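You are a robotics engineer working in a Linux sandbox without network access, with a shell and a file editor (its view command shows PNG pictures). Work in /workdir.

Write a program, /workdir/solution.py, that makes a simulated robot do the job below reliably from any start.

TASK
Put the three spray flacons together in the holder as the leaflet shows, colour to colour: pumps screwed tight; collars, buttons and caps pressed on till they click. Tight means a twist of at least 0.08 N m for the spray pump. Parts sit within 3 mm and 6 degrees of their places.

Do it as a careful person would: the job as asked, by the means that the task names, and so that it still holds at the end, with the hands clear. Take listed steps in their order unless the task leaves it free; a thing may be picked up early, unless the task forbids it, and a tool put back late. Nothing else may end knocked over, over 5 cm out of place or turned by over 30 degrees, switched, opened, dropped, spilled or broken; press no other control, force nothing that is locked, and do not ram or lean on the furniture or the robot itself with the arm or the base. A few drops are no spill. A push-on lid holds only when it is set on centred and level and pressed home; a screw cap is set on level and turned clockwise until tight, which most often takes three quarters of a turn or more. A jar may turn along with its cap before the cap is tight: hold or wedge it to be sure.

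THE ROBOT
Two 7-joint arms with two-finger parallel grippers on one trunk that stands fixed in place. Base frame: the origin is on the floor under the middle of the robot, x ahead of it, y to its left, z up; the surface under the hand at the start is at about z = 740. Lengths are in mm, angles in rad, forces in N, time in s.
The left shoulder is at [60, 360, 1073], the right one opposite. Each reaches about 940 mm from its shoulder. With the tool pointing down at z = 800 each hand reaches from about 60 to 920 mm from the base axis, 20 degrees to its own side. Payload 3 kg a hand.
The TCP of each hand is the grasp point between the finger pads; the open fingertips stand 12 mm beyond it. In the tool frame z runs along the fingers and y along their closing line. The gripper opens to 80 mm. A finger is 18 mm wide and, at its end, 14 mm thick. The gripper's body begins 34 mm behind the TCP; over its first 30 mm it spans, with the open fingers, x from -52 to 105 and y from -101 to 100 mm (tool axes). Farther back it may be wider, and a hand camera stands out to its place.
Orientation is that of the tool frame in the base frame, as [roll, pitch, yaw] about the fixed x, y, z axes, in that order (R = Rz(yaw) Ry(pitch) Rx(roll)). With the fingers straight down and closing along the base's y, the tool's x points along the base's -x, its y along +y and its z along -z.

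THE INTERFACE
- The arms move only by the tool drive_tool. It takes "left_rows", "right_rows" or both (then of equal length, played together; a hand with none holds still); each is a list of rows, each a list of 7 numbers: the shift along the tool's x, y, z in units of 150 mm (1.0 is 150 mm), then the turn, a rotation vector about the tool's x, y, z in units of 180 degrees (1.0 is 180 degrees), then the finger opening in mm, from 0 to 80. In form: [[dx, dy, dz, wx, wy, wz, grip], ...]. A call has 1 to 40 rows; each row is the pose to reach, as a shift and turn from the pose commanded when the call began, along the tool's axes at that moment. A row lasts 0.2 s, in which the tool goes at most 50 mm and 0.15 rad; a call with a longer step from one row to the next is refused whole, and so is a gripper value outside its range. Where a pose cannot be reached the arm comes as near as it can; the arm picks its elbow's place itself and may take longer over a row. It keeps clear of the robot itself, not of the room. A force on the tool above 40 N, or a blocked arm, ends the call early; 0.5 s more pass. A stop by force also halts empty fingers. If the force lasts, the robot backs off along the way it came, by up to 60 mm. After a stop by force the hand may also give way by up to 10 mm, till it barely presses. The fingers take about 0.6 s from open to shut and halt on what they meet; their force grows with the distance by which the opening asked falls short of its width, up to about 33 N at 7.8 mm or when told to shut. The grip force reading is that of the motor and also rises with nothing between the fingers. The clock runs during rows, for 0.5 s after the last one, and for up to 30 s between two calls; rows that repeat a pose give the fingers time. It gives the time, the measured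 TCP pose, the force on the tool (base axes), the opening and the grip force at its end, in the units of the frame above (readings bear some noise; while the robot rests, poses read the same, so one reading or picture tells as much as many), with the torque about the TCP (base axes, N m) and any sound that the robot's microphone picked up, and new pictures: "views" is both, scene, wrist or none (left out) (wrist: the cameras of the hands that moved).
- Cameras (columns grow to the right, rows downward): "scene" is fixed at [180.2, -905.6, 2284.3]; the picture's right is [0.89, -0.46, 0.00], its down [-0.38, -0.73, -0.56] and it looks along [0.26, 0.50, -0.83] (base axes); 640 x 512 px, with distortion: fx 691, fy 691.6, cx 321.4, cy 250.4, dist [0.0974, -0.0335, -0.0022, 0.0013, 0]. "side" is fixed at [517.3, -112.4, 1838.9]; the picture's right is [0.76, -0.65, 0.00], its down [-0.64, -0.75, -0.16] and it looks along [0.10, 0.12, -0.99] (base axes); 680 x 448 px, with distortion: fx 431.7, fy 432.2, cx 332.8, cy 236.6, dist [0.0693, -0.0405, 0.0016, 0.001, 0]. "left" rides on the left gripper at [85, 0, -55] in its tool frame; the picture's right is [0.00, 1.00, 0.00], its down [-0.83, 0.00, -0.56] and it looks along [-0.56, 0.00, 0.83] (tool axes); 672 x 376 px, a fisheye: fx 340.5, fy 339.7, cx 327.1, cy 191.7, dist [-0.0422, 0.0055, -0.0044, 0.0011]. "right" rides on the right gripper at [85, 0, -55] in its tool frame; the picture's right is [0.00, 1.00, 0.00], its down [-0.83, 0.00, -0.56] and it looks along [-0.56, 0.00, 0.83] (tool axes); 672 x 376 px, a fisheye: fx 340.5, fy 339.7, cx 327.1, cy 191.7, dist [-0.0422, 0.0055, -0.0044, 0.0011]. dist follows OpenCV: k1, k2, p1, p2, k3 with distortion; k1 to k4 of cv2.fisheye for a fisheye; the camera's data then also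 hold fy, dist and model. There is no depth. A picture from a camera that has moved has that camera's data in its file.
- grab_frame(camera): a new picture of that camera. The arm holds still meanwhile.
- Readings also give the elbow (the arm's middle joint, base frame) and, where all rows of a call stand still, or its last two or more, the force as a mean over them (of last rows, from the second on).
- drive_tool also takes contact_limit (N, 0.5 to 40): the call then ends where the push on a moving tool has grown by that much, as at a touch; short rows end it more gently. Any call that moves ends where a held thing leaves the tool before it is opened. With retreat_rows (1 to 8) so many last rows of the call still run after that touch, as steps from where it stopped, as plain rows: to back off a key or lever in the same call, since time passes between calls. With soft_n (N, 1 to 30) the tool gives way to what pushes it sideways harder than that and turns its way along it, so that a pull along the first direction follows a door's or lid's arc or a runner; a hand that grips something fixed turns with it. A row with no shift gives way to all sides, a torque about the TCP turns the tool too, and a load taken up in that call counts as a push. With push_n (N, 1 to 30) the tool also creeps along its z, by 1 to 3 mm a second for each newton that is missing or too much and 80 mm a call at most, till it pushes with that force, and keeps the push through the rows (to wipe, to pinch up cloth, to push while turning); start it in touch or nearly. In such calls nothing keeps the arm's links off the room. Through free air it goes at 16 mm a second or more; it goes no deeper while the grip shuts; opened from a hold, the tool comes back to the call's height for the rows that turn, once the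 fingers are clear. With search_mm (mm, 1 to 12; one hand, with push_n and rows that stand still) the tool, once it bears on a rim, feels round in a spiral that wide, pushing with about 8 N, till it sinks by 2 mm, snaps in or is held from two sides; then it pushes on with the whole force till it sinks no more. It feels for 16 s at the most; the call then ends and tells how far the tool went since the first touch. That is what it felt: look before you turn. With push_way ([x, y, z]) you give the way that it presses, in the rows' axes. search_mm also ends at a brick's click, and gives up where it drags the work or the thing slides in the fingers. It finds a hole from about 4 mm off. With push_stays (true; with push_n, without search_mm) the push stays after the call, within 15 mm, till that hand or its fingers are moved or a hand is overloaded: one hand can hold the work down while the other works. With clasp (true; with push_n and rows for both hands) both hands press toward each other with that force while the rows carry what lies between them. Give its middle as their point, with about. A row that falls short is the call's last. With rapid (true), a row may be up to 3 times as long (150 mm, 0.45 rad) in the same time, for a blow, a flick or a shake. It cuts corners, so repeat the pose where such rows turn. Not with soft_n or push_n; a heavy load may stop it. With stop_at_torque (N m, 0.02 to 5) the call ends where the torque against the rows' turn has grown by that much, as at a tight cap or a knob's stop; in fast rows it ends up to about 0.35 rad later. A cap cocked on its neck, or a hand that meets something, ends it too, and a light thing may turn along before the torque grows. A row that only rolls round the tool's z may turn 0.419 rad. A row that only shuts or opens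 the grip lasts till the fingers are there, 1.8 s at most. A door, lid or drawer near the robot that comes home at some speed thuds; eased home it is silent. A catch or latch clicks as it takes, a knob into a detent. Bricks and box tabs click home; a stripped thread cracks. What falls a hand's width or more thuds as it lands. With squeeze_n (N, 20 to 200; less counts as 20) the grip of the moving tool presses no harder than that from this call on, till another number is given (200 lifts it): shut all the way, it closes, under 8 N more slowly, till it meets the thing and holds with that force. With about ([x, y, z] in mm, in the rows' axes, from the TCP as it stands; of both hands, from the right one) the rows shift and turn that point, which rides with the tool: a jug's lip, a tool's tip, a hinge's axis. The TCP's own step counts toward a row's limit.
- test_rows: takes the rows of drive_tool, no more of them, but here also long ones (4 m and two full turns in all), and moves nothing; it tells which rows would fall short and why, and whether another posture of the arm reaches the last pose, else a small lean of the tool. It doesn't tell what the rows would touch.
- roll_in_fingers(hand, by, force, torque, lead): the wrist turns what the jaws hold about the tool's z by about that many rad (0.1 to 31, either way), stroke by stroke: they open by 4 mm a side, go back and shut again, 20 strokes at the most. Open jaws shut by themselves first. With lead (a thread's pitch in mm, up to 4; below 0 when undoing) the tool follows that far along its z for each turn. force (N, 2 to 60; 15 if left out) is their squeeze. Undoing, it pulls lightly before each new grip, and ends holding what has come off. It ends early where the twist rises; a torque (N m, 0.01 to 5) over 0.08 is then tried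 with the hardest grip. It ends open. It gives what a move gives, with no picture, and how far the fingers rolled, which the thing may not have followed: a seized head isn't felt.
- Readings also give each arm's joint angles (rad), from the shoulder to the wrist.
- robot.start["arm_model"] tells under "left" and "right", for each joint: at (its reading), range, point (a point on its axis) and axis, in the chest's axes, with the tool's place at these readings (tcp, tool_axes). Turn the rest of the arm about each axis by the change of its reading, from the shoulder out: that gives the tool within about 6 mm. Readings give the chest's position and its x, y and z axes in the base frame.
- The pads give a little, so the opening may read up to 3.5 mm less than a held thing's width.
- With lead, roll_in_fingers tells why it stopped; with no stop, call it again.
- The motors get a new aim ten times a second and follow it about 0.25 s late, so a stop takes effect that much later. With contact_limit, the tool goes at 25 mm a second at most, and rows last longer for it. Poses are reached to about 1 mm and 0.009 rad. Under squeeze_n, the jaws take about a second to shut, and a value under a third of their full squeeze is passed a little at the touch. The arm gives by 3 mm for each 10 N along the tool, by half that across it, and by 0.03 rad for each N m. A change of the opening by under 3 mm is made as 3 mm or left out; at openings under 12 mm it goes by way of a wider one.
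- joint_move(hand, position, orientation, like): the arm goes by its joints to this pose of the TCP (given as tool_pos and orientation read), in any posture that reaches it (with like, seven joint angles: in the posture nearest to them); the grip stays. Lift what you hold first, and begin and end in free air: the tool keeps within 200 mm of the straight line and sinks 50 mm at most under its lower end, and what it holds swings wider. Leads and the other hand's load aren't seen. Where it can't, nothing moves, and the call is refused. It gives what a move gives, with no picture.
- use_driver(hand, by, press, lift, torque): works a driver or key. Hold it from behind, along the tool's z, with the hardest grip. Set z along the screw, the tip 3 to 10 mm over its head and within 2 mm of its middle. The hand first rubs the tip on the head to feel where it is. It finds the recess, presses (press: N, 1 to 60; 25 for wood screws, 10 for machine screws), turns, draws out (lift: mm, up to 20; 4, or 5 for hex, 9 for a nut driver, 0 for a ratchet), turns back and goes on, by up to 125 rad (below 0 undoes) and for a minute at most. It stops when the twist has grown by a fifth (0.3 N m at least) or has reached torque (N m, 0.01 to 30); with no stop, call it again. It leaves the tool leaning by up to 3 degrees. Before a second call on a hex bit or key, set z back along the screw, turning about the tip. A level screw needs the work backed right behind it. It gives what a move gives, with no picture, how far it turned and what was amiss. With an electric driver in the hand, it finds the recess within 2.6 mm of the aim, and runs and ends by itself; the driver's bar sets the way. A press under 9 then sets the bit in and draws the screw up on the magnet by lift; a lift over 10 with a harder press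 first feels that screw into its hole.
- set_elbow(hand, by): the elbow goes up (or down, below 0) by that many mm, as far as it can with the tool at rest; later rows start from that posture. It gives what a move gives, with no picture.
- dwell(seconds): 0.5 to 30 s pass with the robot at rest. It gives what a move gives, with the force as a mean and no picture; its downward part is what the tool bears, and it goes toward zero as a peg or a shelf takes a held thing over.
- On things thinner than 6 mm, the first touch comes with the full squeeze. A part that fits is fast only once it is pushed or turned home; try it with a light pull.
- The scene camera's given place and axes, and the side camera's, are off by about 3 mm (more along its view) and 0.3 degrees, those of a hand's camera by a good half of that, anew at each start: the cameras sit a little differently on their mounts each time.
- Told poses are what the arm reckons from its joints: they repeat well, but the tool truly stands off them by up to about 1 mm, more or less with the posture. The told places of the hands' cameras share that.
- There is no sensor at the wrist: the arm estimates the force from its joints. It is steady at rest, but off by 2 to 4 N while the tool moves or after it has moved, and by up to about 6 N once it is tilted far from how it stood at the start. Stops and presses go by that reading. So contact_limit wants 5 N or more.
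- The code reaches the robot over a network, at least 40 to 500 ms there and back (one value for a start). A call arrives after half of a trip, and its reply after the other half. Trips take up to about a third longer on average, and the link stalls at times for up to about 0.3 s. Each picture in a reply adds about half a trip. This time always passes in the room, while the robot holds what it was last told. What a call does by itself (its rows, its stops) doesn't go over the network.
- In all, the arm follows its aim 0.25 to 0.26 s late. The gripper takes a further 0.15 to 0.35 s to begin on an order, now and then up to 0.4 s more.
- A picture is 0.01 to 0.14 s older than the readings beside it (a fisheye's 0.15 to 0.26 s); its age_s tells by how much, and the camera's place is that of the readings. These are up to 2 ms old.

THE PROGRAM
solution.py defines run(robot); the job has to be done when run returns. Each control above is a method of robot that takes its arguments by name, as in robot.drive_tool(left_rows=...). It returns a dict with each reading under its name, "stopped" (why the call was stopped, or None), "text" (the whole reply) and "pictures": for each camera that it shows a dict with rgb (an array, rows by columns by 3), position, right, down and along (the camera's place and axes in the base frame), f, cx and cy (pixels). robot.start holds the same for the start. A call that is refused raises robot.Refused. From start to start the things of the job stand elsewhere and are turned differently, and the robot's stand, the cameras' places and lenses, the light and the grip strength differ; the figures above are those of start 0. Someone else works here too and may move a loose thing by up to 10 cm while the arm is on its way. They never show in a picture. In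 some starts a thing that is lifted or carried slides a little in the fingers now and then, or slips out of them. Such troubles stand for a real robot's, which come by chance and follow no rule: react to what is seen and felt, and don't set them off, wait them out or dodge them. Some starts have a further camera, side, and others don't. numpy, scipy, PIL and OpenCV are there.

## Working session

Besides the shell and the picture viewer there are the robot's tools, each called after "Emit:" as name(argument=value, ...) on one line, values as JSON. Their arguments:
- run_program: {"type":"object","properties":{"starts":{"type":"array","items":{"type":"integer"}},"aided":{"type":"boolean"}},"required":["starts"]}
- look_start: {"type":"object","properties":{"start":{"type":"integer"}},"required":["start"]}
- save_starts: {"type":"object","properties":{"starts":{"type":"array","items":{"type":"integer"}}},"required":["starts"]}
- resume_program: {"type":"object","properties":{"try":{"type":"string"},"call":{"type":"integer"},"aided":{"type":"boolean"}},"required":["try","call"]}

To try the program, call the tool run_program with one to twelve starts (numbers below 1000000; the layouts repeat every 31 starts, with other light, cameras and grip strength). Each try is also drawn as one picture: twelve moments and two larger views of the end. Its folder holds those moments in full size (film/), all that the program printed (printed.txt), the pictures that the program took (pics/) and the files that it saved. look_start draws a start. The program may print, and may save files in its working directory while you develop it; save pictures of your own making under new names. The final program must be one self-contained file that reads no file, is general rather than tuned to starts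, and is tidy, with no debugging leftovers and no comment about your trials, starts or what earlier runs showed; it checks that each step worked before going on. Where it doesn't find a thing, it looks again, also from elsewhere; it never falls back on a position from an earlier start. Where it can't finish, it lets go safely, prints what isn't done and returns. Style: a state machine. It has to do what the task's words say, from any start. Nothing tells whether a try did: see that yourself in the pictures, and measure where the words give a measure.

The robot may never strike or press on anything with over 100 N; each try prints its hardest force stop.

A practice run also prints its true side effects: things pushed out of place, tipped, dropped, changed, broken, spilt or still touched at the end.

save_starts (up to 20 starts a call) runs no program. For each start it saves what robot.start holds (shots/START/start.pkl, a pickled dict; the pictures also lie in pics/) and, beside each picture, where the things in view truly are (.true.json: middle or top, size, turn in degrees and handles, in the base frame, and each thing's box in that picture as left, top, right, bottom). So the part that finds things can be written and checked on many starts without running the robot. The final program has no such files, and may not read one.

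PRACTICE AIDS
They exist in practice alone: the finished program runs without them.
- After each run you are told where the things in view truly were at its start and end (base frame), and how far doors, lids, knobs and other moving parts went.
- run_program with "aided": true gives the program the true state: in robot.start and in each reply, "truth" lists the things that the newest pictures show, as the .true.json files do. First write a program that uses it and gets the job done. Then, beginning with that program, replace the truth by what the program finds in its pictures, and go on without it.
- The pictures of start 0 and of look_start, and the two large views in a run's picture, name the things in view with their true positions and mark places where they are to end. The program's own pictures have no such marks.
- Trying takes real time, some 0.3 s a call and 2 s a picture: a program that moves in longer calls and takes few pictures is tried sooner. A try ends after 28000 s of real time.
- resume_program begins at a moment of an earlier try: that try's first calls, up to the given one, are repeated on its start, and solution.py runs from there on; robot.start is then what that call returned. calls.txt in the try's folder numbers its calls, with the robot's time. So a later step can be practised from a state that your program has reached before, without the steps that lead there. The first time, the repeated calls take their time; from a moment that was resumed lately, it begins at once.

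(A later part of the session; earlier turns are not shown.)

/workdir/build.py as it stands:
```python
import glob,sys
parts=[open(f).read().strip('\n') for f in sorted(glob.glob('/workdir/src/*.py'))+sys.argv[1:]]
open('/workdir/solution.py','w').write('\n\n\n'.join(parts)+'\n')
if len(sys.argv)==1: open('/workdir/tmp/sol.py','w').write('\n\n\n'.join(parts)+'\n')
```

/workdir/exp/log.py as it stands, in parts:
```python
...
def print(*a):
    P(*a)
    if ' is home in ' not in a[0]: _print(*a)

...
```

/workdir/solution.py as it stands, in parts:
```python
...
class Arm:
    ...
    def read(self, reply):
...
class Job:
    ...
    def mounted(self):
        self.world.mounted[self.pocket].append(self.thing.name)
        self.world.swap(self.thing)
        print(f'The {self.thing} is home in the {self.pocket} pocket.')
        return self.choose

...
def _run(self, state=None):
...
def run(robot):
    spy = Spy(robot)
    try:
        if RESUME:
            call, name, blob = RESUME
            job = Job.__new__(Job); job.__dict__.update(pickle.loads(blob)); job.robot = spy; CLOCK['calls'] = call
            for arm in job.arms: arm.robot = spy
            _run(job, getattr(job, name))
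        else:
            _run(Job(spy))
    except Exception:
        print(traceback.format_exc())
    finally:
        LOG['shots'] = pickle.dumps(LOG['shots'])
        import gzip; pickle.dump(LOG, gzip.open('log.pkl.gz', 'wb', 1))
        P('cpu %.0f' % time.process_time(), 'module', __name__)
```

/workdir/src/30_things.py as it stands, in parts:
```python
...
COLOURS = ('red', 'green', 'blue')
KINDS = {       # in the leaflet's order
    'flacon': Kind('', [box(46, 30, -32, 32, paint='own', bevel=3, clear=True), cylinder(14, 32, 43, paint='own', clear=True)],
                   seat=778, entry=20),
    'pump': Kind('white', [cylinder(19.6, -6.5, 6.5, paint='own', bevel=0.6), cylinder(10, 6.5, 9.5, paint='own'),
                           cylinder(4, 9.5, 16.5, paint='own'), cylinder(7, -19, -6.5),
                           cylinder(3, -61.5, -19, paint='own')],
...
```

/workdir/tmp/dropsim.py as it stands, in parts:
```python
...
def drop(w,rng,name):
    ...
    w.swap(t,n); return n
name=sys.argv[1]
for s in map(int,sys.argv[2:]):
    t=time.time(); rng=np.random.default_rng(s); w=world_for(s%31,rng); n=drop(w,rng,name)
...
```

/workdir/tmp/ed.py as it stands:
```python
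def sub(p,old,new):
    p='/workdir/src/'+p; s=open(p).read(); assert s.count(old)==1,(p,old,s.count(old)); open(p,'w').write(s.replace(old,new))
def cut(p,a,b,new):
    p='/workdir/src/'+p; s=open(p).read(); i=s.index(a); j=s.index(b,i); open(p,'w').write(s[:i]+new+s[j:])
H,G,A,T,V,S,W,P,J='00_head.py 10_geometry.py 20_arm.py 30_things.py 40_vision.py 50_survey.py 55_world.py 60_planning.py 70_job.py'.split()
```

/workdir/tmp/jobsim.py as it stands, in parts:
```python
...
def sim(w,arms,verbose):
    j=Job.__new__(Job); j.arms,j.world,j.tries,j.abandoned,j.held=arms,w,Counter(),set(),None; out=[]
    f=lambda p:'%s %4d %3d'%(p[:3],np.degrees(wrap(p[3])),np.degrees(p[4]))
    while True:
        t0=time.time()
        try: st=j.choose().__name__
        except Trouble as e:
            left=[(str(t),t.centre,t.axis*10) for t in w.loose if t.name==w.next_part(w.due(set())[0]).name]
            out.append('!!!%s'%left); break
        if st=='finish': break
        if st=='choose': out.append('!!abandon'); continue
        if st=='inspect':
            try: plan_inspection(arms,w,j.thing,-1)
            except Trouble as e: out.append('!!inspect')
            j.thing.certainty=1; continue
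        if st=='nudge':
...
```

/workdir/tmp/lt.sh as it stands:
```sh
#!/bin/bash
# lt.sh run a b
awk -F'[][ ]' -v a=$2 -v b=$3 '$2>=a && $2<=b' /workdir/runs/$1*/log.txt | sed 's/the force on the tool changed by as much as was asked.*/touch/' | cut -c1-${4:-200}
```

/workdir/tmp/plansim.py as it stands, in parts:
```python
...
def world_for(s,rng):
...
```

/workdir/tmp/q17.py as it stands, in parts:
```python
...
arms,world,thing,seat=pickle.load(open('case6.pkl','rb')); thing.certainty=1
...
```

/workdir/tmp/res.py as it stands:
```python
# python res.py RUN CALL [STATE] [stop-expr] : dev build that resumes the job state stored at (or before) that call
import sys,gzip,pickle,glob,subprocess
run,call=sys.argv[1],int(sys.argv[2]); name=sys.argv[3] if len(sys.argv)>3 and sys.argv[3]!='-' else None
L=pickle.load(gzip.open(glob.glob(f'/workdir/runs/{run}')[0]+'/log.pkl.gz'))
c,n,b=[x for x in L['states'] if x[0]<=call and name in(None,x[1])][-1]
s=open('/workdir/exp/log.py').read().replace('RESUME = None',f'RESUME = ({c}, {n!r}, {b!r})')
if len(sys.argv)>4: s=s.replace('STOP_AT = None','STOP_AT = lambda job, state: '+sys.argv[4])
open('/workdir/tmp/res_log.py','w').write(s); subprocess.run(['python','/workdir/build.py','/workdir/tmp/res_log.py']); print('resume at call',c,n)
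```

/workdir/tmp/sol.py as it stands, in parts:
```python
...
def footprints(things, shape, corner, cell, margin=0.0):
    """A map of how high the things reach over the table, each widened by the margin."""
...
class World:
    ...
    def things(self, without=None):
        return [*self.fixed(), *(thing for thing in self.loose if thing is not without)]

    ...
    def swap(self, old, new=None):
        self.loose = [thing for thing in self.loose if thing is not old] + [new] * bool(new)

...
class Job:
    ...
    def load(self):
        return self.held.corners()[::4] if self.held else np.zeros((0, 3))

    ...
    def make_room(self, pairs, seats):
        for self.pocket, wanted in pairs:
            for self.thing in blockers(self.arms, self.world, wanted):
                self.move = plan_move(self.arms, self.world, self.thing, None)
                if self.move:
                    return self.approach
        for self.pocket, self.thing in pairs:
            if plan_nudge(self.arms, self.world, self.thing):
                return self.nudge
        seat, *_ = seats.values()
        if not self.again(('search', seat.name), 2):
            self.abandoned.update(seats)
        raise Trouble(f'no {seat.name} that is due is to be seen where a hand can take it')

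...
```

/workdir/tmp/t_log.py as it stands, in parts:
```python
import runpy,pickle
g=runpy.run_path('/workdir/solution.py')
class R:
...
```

```bash
cd /workdir/tmp && sh lt.sh 025_start18 300 400 170
```

```text
[306 0] MOUNT green gold collar j3 -0.1
[308 644]     r 7 contac=7.0 -> [681.4  12.9 841.5] F [-1.5 -0.4 -0.7] Mz 0.07 w 23.5  
[309 647]     r 10 contac=7.0 -> [681.4  13.4 826.8] F [-1.2  0.8 -0.6] Mz 0.13 w 23.5  
[310 648]     r 3 push_n=7.0 -> [681.9  14.  824.8] F [-2.   0.1  6.7] Mz 0.12 w 23.5  
[311 651]     r 10 push_n=28 soft_n=3 -> [682.2  14.2 823. ] F [-3.8  0.  27.5] Mz 0.12 w 23.5  HEARD snap
[313 655] The gold collar is home in the green pocket.
[313 655]   plan right (767.5 -185.0 756.1 | 58 0) -> (622.3 -32.6 824.5 | 53 0) w24 cost 0.7  1.8s
[313 655] APPROACH red gold collar j3 -0.1
[318 663]   seen gold collar [ 768.1 -184.3  748.7] ax[0. 0. 1.] sc0.80 ce0.38 moved [0.6 0.7 0.7]  ERR[ 0.1 -1.3  0.7] tilt0
[318 663]   plan right (768.1 -184.3 756.7 | 55 0) -> (622.3 -32.6 824.5 | 53 0) w24 cost 0.7  1.6s
[318 663] PICK red gold collar j3 -0.1
[321 671]     r 9 contac=7.0 -> [ 768.1 -184.3  757.4] F [-0.4  0.  -0.4] Mz 0.28 w 32.6  
[322 672]     r 1 squeez=200.0 -> [ 768.1 -184.4  757.4] F [-2.  -0.7 -1.4] Mz 0.14 w 23.0  
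[324 675] AIM red gold collar j3 -0.1
[328 681]   holder [684.9   9.1 740.7] 37.8 sc0.78 moved [ 0.3 -0.3 -0.3]  ERR[ 0.9 -0.9  0.7] tilt0
[328 681]   in hand gold collar [ 0.1 -0.   8. ] ax[ 0.01  0.   -1.  ] sc0.86 ce0.38 shift [ 0.1 -0.  -0.6] turn [ 0.  -0.8  0. ]
[328 681]   placing (622.2 -33.0 826.5 | 67 -0) goal [622.2 -33.2 818.5] base-pocket [-0.4 -0.3]
[328 681] MOUNT red gold collar j3 -0.0
[330 685]     r 7 contac=7.0 -> [622.5 -32.7 843.5] F [-1.5 -0.4 -0.6] Mz 0.25 w 23.0  
[331 688]     r 10 contac=7.0 -> [621.7 -33.2 829.4] F [ 0.5 -0.1 -1.2] Mz 0.16 w 23.0  
[332 689]     r 3 push_n=7.0 -> [622.6 -32.2 828.1] F [-2.5 -1.4  8.6] Mz 0.12 w 23.0  
[333 692]     r 10 push_n=28 soft_n=3 -> [622.4 -32.1 824.8] F [-1.5 -1.3 27.4] Mz 0.13 w 23.0  HEARD snap
[335 696] The gold collar is home in the red pocket.
[335 696] cpu 6 module <run_path>
```

```bash
cd /workdir && python tmp/res.py 024_start18 313 choose "len(job.world.mounted['green'])>2" && python - <<'EOF'
s=open('/workdir/solution.py').read()
s=s.replace("            _run(job, getattr(job, name))","            job.world.mounted['green'].pop(); job.world.loose.append(job.thing); _run(job, job.check)")
open('/workdir/solution.py','w').write(s)
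EOF
```

```text
resume at call 313 choose
```

Emit:
resume_program(try="024_start18", call=313, aided=true)

```text
start 18: the program ran to its end; ended at 673 s after 10 calls; force stops 0; side effects: none; picture: runs/026_start18/film.png
truly, at the start (base frame, mm): flacon holder middle [682.0, 10.0, 753.0], turned 39.0 degrees; red flacon middle [739.0, 250.0, 783.0], turned 73.0 degrees; green flacon middle [680.0, 308.0, 783.0], turned 25.0 degrees; blue flacon middle [636.0, 210.0, 783.0], turned 94.0 degrees; spray pump middle [803.0, 370.0, 790.0], turned -92.0 degrees; gold collar middle [710.0, -459.0, 754.0], turned -105.0 degrees; black push button middle [613.0, -305.0, 753.0], turned 115.0 degrees; red flacon cap middle [803.0, -427.0, 761.0], turned -64.0 degrees; spray pump middle [801.0, 300.0, 790.0], turned -92.0 degrees; gold collar middle [768.0, -183.0, 748.0], turned 80.0 degrees; black push button middle [691.0, -425.0, 753.0], turned 99.0 degrees; green flacon cap middle [638.0, -175.0, 755.0], turned -114.0 degrees; spray pump middle [799.0, 230.0, 790.0], turned -92.0 degrees; gold collar middle [643.0, -385.0, 754.0], turned -47.0 degrees; black push button middle [856.0, -289.0, 747.0], turned -112.0 degrees; blue flacon cap middle [794.0, -250.0, 761.0], turned -73.0 degrees
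truly, at the end (base frame, mm): flacon holder middle [684.0, 10.0, 753.0], turned 38.0 degrees; red flacon middle [622.0, -32.0, 783.0], turned 37.0 degrees; green flacon middle [682.0, 14.0, 783.0], turned -142.0 degrees; blue flacon middle [740.0, 61.0, 783.0], turned 38.0 degrees; spray pump middle [622.0, -32.0, 795.0], turned 104.0 degrees; gold collar middle [740.0, 61.0, 818.0], turned -159.0 degrees; black push button middle [613.0, -305.0, 753.0], turned 115.0 degrees; red flacon cap middle [802.0, -428.0, 761.0], turned -122.0 degrees; spray pump middle [682.0, 14.0, 795.0], turned 125.0 degrees; gold collar middle [768.0, -183.0, 748.0], turned 80.0 degrees; black push button middle [691.0, -425.0, 753.0], turned 99.0 degrees; green flacon cap middle [638.0, -175.0, 755.0], turned -114.0 degrees; spray pump middle [740.0, 61.0, 795.0], turned 122.0 degrees; gold collar middle [682.0, 14.0, 818.0], turned -21.0 degrees; black push button middle [856.0, -289.0, 747.0], turned -112.0 degrees; blue flacon cap middle [797.0, -252.0, 761.0], turned -27.0 degrees
```

```bash
cd /workdir/tmp && sh lt.sh 026_start18 300 400 170
```

```text
[313 0] CHECK green gold collar j3 -0.1
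[318 661]   holder [684.8   9.4 740.8] 37.9 sc0.76 moved [ 0.2 -0.1 -0.2]  ERR[ 0.8 -0.6  0.8] tilt0
[318 661]   seen gold collar [681.6  13.  820.3] ax[0. 0. 1.] sc0.89 ce0.55 moved [-0.8 -1.6  2.2]  ERR[ 0.6 -1.   1.3] tilt0
[318 661]   HEIGHT 1.49
[318 661] PUSH_HOME green gold collar j3 -0.1
[321 668]     r 11 contac=7.0 -> [681.8  12.8 840.5] F [-2.4  1.5  1.2] Mz 0.1 w 15.6  
[322 671]     r 10 push_n=30 soft_n=3 -> [682.   12.8 838.7] F [-4.9 -0.1 30.2] Mz 0.05 w 15.6  HEARD snap
[323 673] The gold collar is home in the green pocket.
[323 673] cpu 2 module <run_path>
```

View /workdir/tmp/leaf.png

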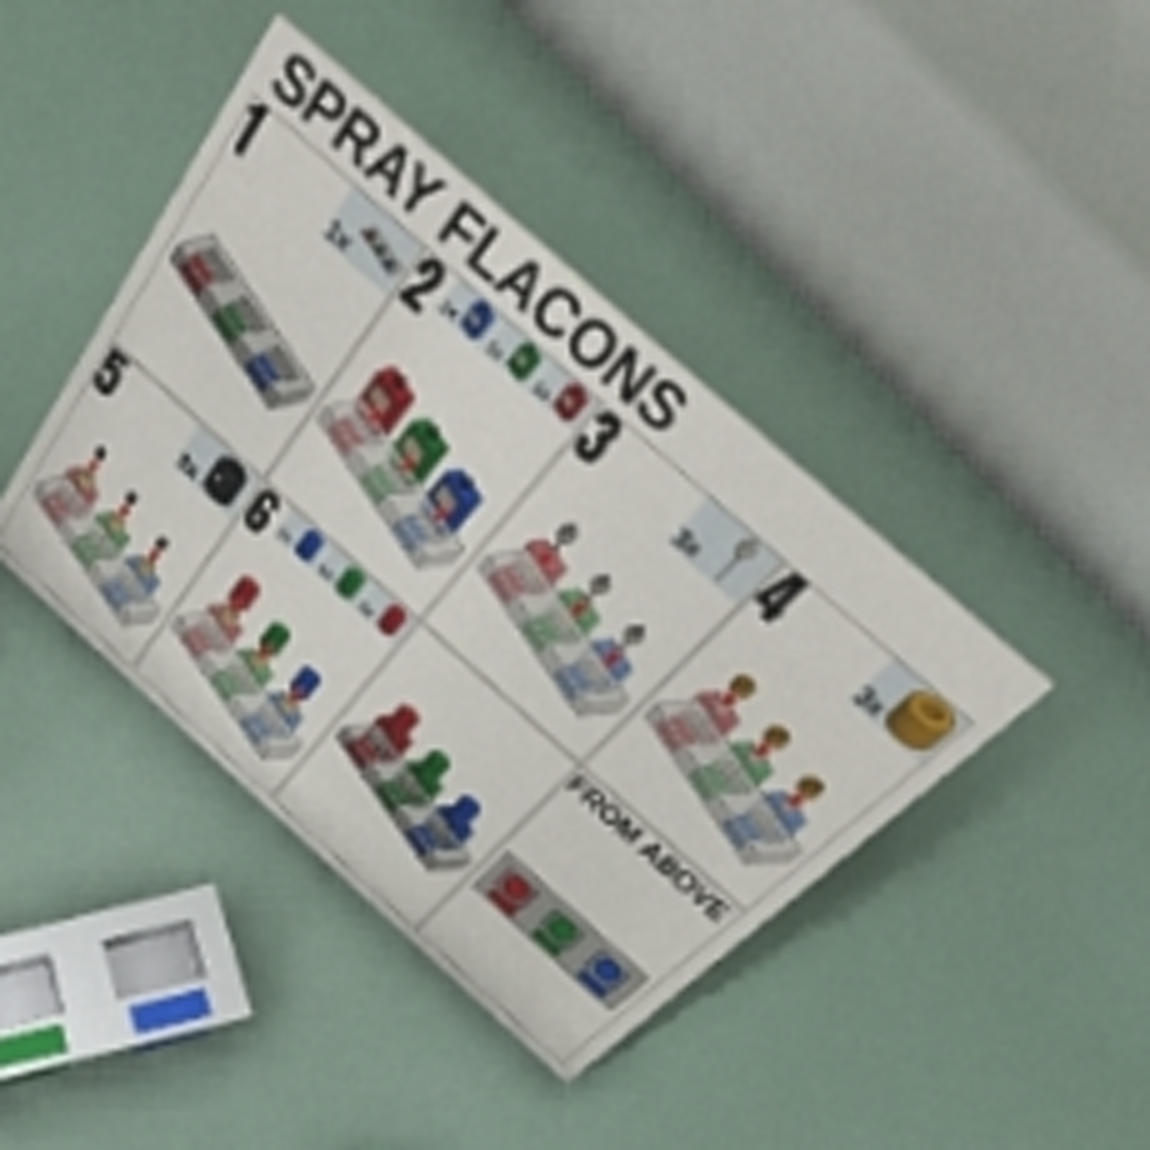

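```bash
cd /workdir && python - <<'EOF'
import json
d=json.load(open('shots/0/pics/000_scene.true.json'))
print(d.keys())
for k,v in d.items():
    if k!='things': print(k,str(v)[:600])
for t in d['things'][:8]: print(t)
EOF
```

```text
dict_keys(['time_s', 'things'])
time_s 0.0
{'name': 'flacon holder', 'centre': [764.0, 19.0, 753.0], 'size': [230.0, 72.0, 26.0], 'yaw': -26.0, 'tilt': 0, 'foot_top_z': [740.0, 766.0], 'box': [313, 218, 400, 245]}
{'name': 'red flacon', 'centre': [750.0, 214.0, 783.0], 'size': [46.0, 30.0, 75.0], 'yaw': 152.0, 'tilt': 0, 'foot_top_z': [746.0, 821.0], 'box': [310, 168, 326, 191]}
{'name': 'green flacon', 'centre': [647.0, 373.0, 783.0], 'size': [46.0, 30.0, 75.0], 'yaw': -76.0, 'tilt': 0, 'foot_top_z': [746.0, 821.0], 'box': [252, 142, 270, 167]}
{'name': 'blue flacon', 'centre': [641.0, 300.0, 783.0], 'size': [46.0, 30.0, 75.0], 'yaw': -6.0, 'tilt': 0, 'foot_top_z': [746.0, 821.0], 'box': [260, 161, 280, 186]}
{'name': 'spray pump', 'centre': [797.0, 376.0, 790.0], 'size': [20.0, 20.0, 78.0], 'yaw': -82.0, 'tilt': 0, 'foot_top_z': [751.0, 829.0], 'box': [303, 124, 310, 132]}
{'name': 'gold collar', 'centre': [656.0, -472.0, 748.0], 'size': [24.0, 24.0, 16.0], 'yaw': -138.0, 'tilt': 0, 'foot_top_z': [740.0, 756.0], 'box': [414, 398, 425, 410]}
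{'name': 'black push button', 'centre': [548.0, -404.0, 747.0], 'size': [13.0, 13.0, 14.0], 'yaw': -11.0, 'tilt': 0, 'foot_top_z': [740.0, 753.0], 'box': [362, 396, 367, 404]}
{'name': 'red flacon cap', 'centre': [596.0, -376.0, 761.0], 'size': [30.0, 30.0, 38.0], 'yaw': 108.0, 'tilt': 90, 'foot_top_z': [746.0, 776.0], 'box': [368, 372, 385, 386]}
```

```bash
cd /workdir/tmp && sh lt.sh 024_start15 358 392 175; echo; sh lt.sh 024_start24 268 356 175 | grep -v "plan \|contac\|holder"
```

```text
[358 769] The black button is home in the green pocket.
[358 769]   plan right (736.2 -350.3 760.3 | -0 0) -> (691.4 3.7 844.4 | 19 0) w13 cost 0.6  2.0s
[358 769] APPROACH blue black button j3 0.0
[363 778]   seen black button [ 735.5 -349.5  753.4] ax[0. 0. 1.] sc0.87 ce0.37 moved [-0.7  0.8  1.1]  ERR[-0.5  0.5  0.4] tilt0
[363 778]   plan right (735.5 -349.5 761.5 | 1 0) -> (691.4 3.7 844.4 | 19 0) w13 cost 0.6  2.1s
[363 778] PICK blue black button j3 -0.1
[366 786]     r 8 contac=7.0 -> [ 735.8 -349.1  761.8] F [-0.6  1.1  0.6] Mz -0.15 w 21.4  
[367 787]     r 1 squeez=200.0 -> [ 735.8 -348.9  761.8] F [-0.2  0.9  0. ] Mz -0.28 w 0.0  
[367 787] TROUBLE pick 367: the black button is not between the fingers.
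[367 787] RECOVER blue black button j3 -0.1
[368 790] SURVEY blue black button j3 -0.2
[390 821]   update 5s missing [] holder [760.   32.7 740.2] -161 0.61
[390 821]   plan right (707.1 -275.8 760.2 | 1 0) -> (690.9 3.1 844.3 | 19 0) w13 cost 0.6  1.1s
[390 821] APPROACH blue black button j3 0.3

[270 569]     r 1 squeez=200.0 -> [ 689.1 -238.5  761.4] F [1.  0.3 0.5] Mz 0.25 w 23.0  
[271 571] AIM green gold collar j3 0.1
[272 573]     r 20  -> [ 694.9 -166.   888.2] F [1.4 0.5 0. ] Mz 0.17 w 0.0 STOP  the held thing left the tool; the commanded pose is now the measured  HEARD thud
[272 573] TROUBLE aim 272: the right hand was stopped (stopped in row 8 (right hand): the held thing left the tool; the commanded pose is now the measured one).
[272 573] RECOVER green gold collar j3 0.1
[273 576] SURVEY green gold collar j3 0.1
[295 607] APPROACH green gold collar j3 0.3
[301 625]   seen gold collar [ 692.4 -206.6  753.7] ax[0. 0. 1.] sc0.92 ce0.38 moved [1.2 0.1 0.2]  ERR[ 0.4 -0.6 -0.3] tilt0
[301 625] PICK green gold collar j3 0.2
[305 634]     r 1 squeez=200.0 -> [ 692.6 -206.9  761.7] F [ 0.   0.  -0.6] Mz 0.2 w 23.0  
[306 636] AIM green gold collar j3 0.2
[310 642]   in hand gold collar [2.1 0.  7.4] ax[-0.31 -0.   -0.95] sc0.70 ce0.38 shift [-0.   0.  -0.3] turn [ 0.  0. -0.]
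[310 642]   placing (712.8 139.4 825.3 | 27 18) goal [713.1 139.5 817.6] base-pocket [-0.5 -0.2]
[310 642] MOUNT green gold collar j3 -0.3
[314 650]     r 3 push_n=7.0 -> [712.9 139.8 827.2] F [-1.8 -0.6  7.3] Mz 0.28 w 23.0  
[315 653]     r 10 push_n=28 soft_n=3 -> [713.6 139.5 824.8] F [-2.1 -0.3 27.2] Mz 0.33 w 22.8  HEARD snap
[317 657] The gold collar is home in the green pocket.
[317 657] APPROACH red gold collar j3 -0.3
[322 664]   seen gold collar [812.1 -34.5 746.2] ax[0. 0. 1.] sc0.89 ce0.35 moved [ 2.5  1.  -1.4]  ERR[ 1.1 -0.5 -1.8] tilt0
[322 664] PICK red gold collar j3 -0.4
[326 672]     r 1 squeez=200.0 -> [811.  -34.8 754.2] F [-0.9 -0.2 -0.4] Mz 0.16 w 0.0  
[326 672] TROUBLE pick 326: the gold collar is not between the fingers.
[326 672] RECOVER red gold collar j3 -0.4
[327 675] SURVEY red gold collar j3 -0.4
[347 703] APPROACH red gold collar j3 0.4
[353 724]   seen gold collar [864.3 -72.  747.7] ax[0. 0. 1.] sc0.71 ce0.56 moved [ 2.   1.4 -0.4]  ERR[ 0.3 -0.  -0.3] tilt0
[353 724] PICK red gold collar j3 0.4
```

```bash
cd /workdir/tmp && cat > e1.py <<'EOF'
from ed import *
sub(J,'''        seat, *_ = seats.values()
''','''        for _, thing in pairs:      # to be sought afresh
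            self.world.swap(thing)
        seat, *_ = seats.values()
''')
EOF
python e1.py && (cd .. && python build.py); sed -i 's/left=\[(str(t),t.centre,t.axis\*10) for t in w.loose if/left=[(str(t),t.centre,t.axis*10) for t in before if/; s/^        t0=time.time()$/        t0=time.time(); before=list(w.loose)/' jobsim.py
(timeout 280 python dropsim.py collar $(seq 100 129) > d1.txt 2>&1; timeout 280 python dropsim.py pump $(seq 100 129) > d3.txt 2>&1) & timeout 280 python dropsim.py button $(seq 130 159) > d2.txt 2>&1; timeout 280 python dropsim.py cap $(seq 130 159) > d4.txt 2>&1; wait; wc -l d[1-4].txt; cat d[1-4].txt | grep '!\|NUDGE\|~\|Error' | cut -c1-200
```

```text
  26 d1.txt
  21 d2.txt
  10 d3.txt
  20 d4.txt
  77 total
114 [791.  -9. 748.] [ 0.  0. 10.] rack [413.  -2.] coL3 coR1 !!![('gold collar', array([791.,  -9., 748.]), array([ 0.,  0., 10.]))] 10s
131 [ 751. -179.  747.] [  0.  -0. -10.] rack [414. -27.] buR2 buR1 caR0~ buR22> buL7 16s
100 [740. 282. 757.] [-10.   0.  -2.] rack [-47. -38.] puL2 (r180,0) puL1 (r180,0) puNUDGE66 puL7 (l180,0) 25s
102 [868. 555. 751.] [-10.   0.  -2.] rack [-57.  93.] puL1 (l180,0) puL1 (l180,0) puNUDGE66 puNUDGE36 puNUDGE18 puNUDGE66 puNUDGE18 puNUDGE18 puL8 (l180,0) 155s
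104 [896. 392. 751.] [-10.   0.  -2.] rack [39. 88.] puL1 (l180,0) puL1 (l180,0) !!![('white pump', array([896., 392., 751.]), array([-7.,  7., -2.]))] 13s
106 [756.  52. 751.] [-10.   0.  -2.] rack [251. -92.] puL1 (r180,0) puL1 (r180,0) !!![('white pump', array([756.,  52., 751.]), array([-9.,  5., -2.]))] 12s
108 [772. 388. 757.] [-10.   0.  -2.] rack [-53. -39.] puL1 (l90,24) puL1 (l180,0) !!![('white pump', array([772., 388., 757.]), array([ 7.,  7., -2.]))] 12s
109 [909. 306. 751.] [-10.   0.  -2.] rack [-49. 105.] puL1 (l90,18) puL1 (l180,0) !!![('white pump', array([909., 306., 751.]), array([ 7.,  7., -2.]))] 12s
```

```bash
cd /workdir/tmp && sed -i 's/^name=sys.argv\[1\]/name=sys.argv[1] if __name__=="__main__" else None/; s/^for s in map(int,sys.argv\[2:\]):/for s in map(int,sys.argv[2:] if name else []):/' dropsim.py && cat > q27.py <<'EOF'
from dropsim import *
ims=[]
for name,s in [('pump',104),('pump',106),('pump',108),('pump',109),('flacon',176),('flacon',155),('collar',114),('pump',102)]:
    rng=np.random.default_rng(s); w=world_for(s%31,rng); n=drop(w,rng,name)
    for p in COLOURS:
        if len(w.mounted[p])<list(KINDS).index(name): pass
    c=n.centre[:2]-150; h=footprints(w.things(n),(300,300),c,1.0); me=footprints([n],(300,300),c,1.0)
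    im=cv2.cvtColor(np.uint8(np.clip(60+np.sqrt(h)*20,0,255)),cv2.COLOR_GRAY2BGR); im[me>0]=(0,0,255)
    im=np.ascontiguousarray(im[::-1,::-1]); cv2.putText(im,f'{name} {s} {n.centre[:2]}',(4,14),0,.45,(0,255,255)); ims.append(im)
cv2.imwrite('o.png',np.vstack([np.hstack(ims[:4]),np.hstack(ims[4:])]))
EOF
python q27.py
```

```text
(no output)
```

View /workdir/tmp/o.png

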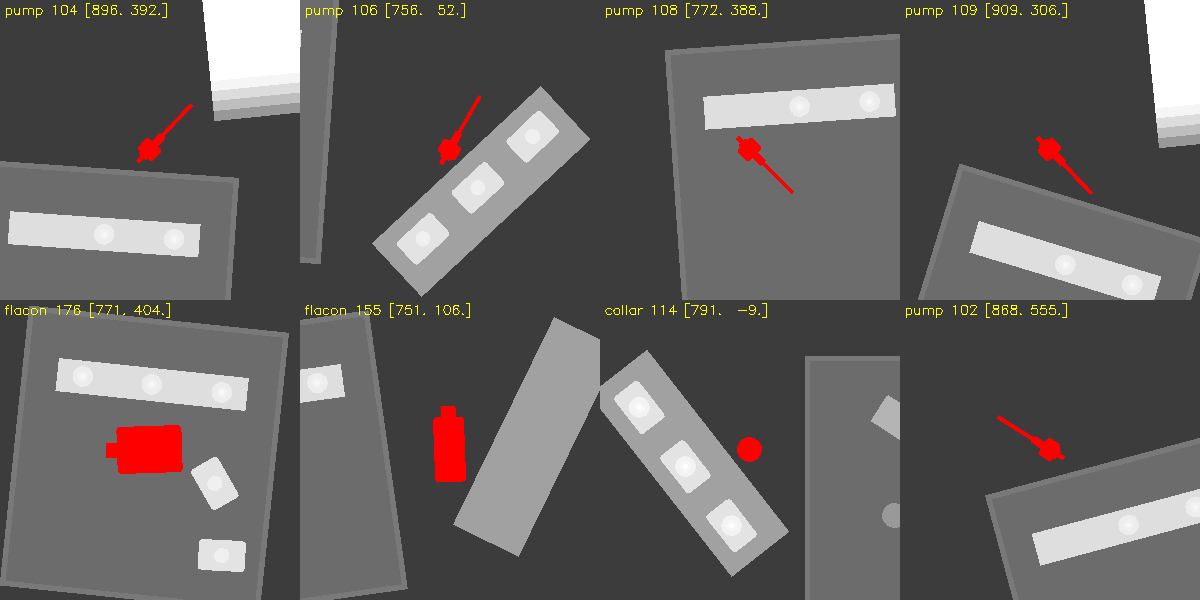

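```bash
cd /workdir && python build.py && python build.py exp/log.py && cat > tmp/sum.sh <<'EOF'
#!/bin/bash
# sum.sh batch
for r in /workdir/runs/$1_*; do l=$r/log.txt; echo $(basename $r) net $(( $(grep -o "HEARD.*" $l | grep -o snap | wc -l) - $(grep -o "HEARD.*" $l | grep -o pop | wc -l) )) pop $(grep -c "HEARD.*pop" $l) pushH $(grep -c PUSH_HOME $l) tight $(grep -c "] TIGHTEN" $l) mount $(grep -c "] MOUNT" $l) search $(grep -c "search" $l) bench $(grep -c "] SET_DOWN" $l) nudge $(grep -c "] NUDGE" $l) slips $(grep "left the tool" $l | grep -vc TROUBLE) $(grep -o "HEARD.*" $l | grep -v "snap\|pop" | tr '\n' ' ') $(tail -1 $l | cut -d' ' -f1-4); done
EOF
```

```text
(no output)
```

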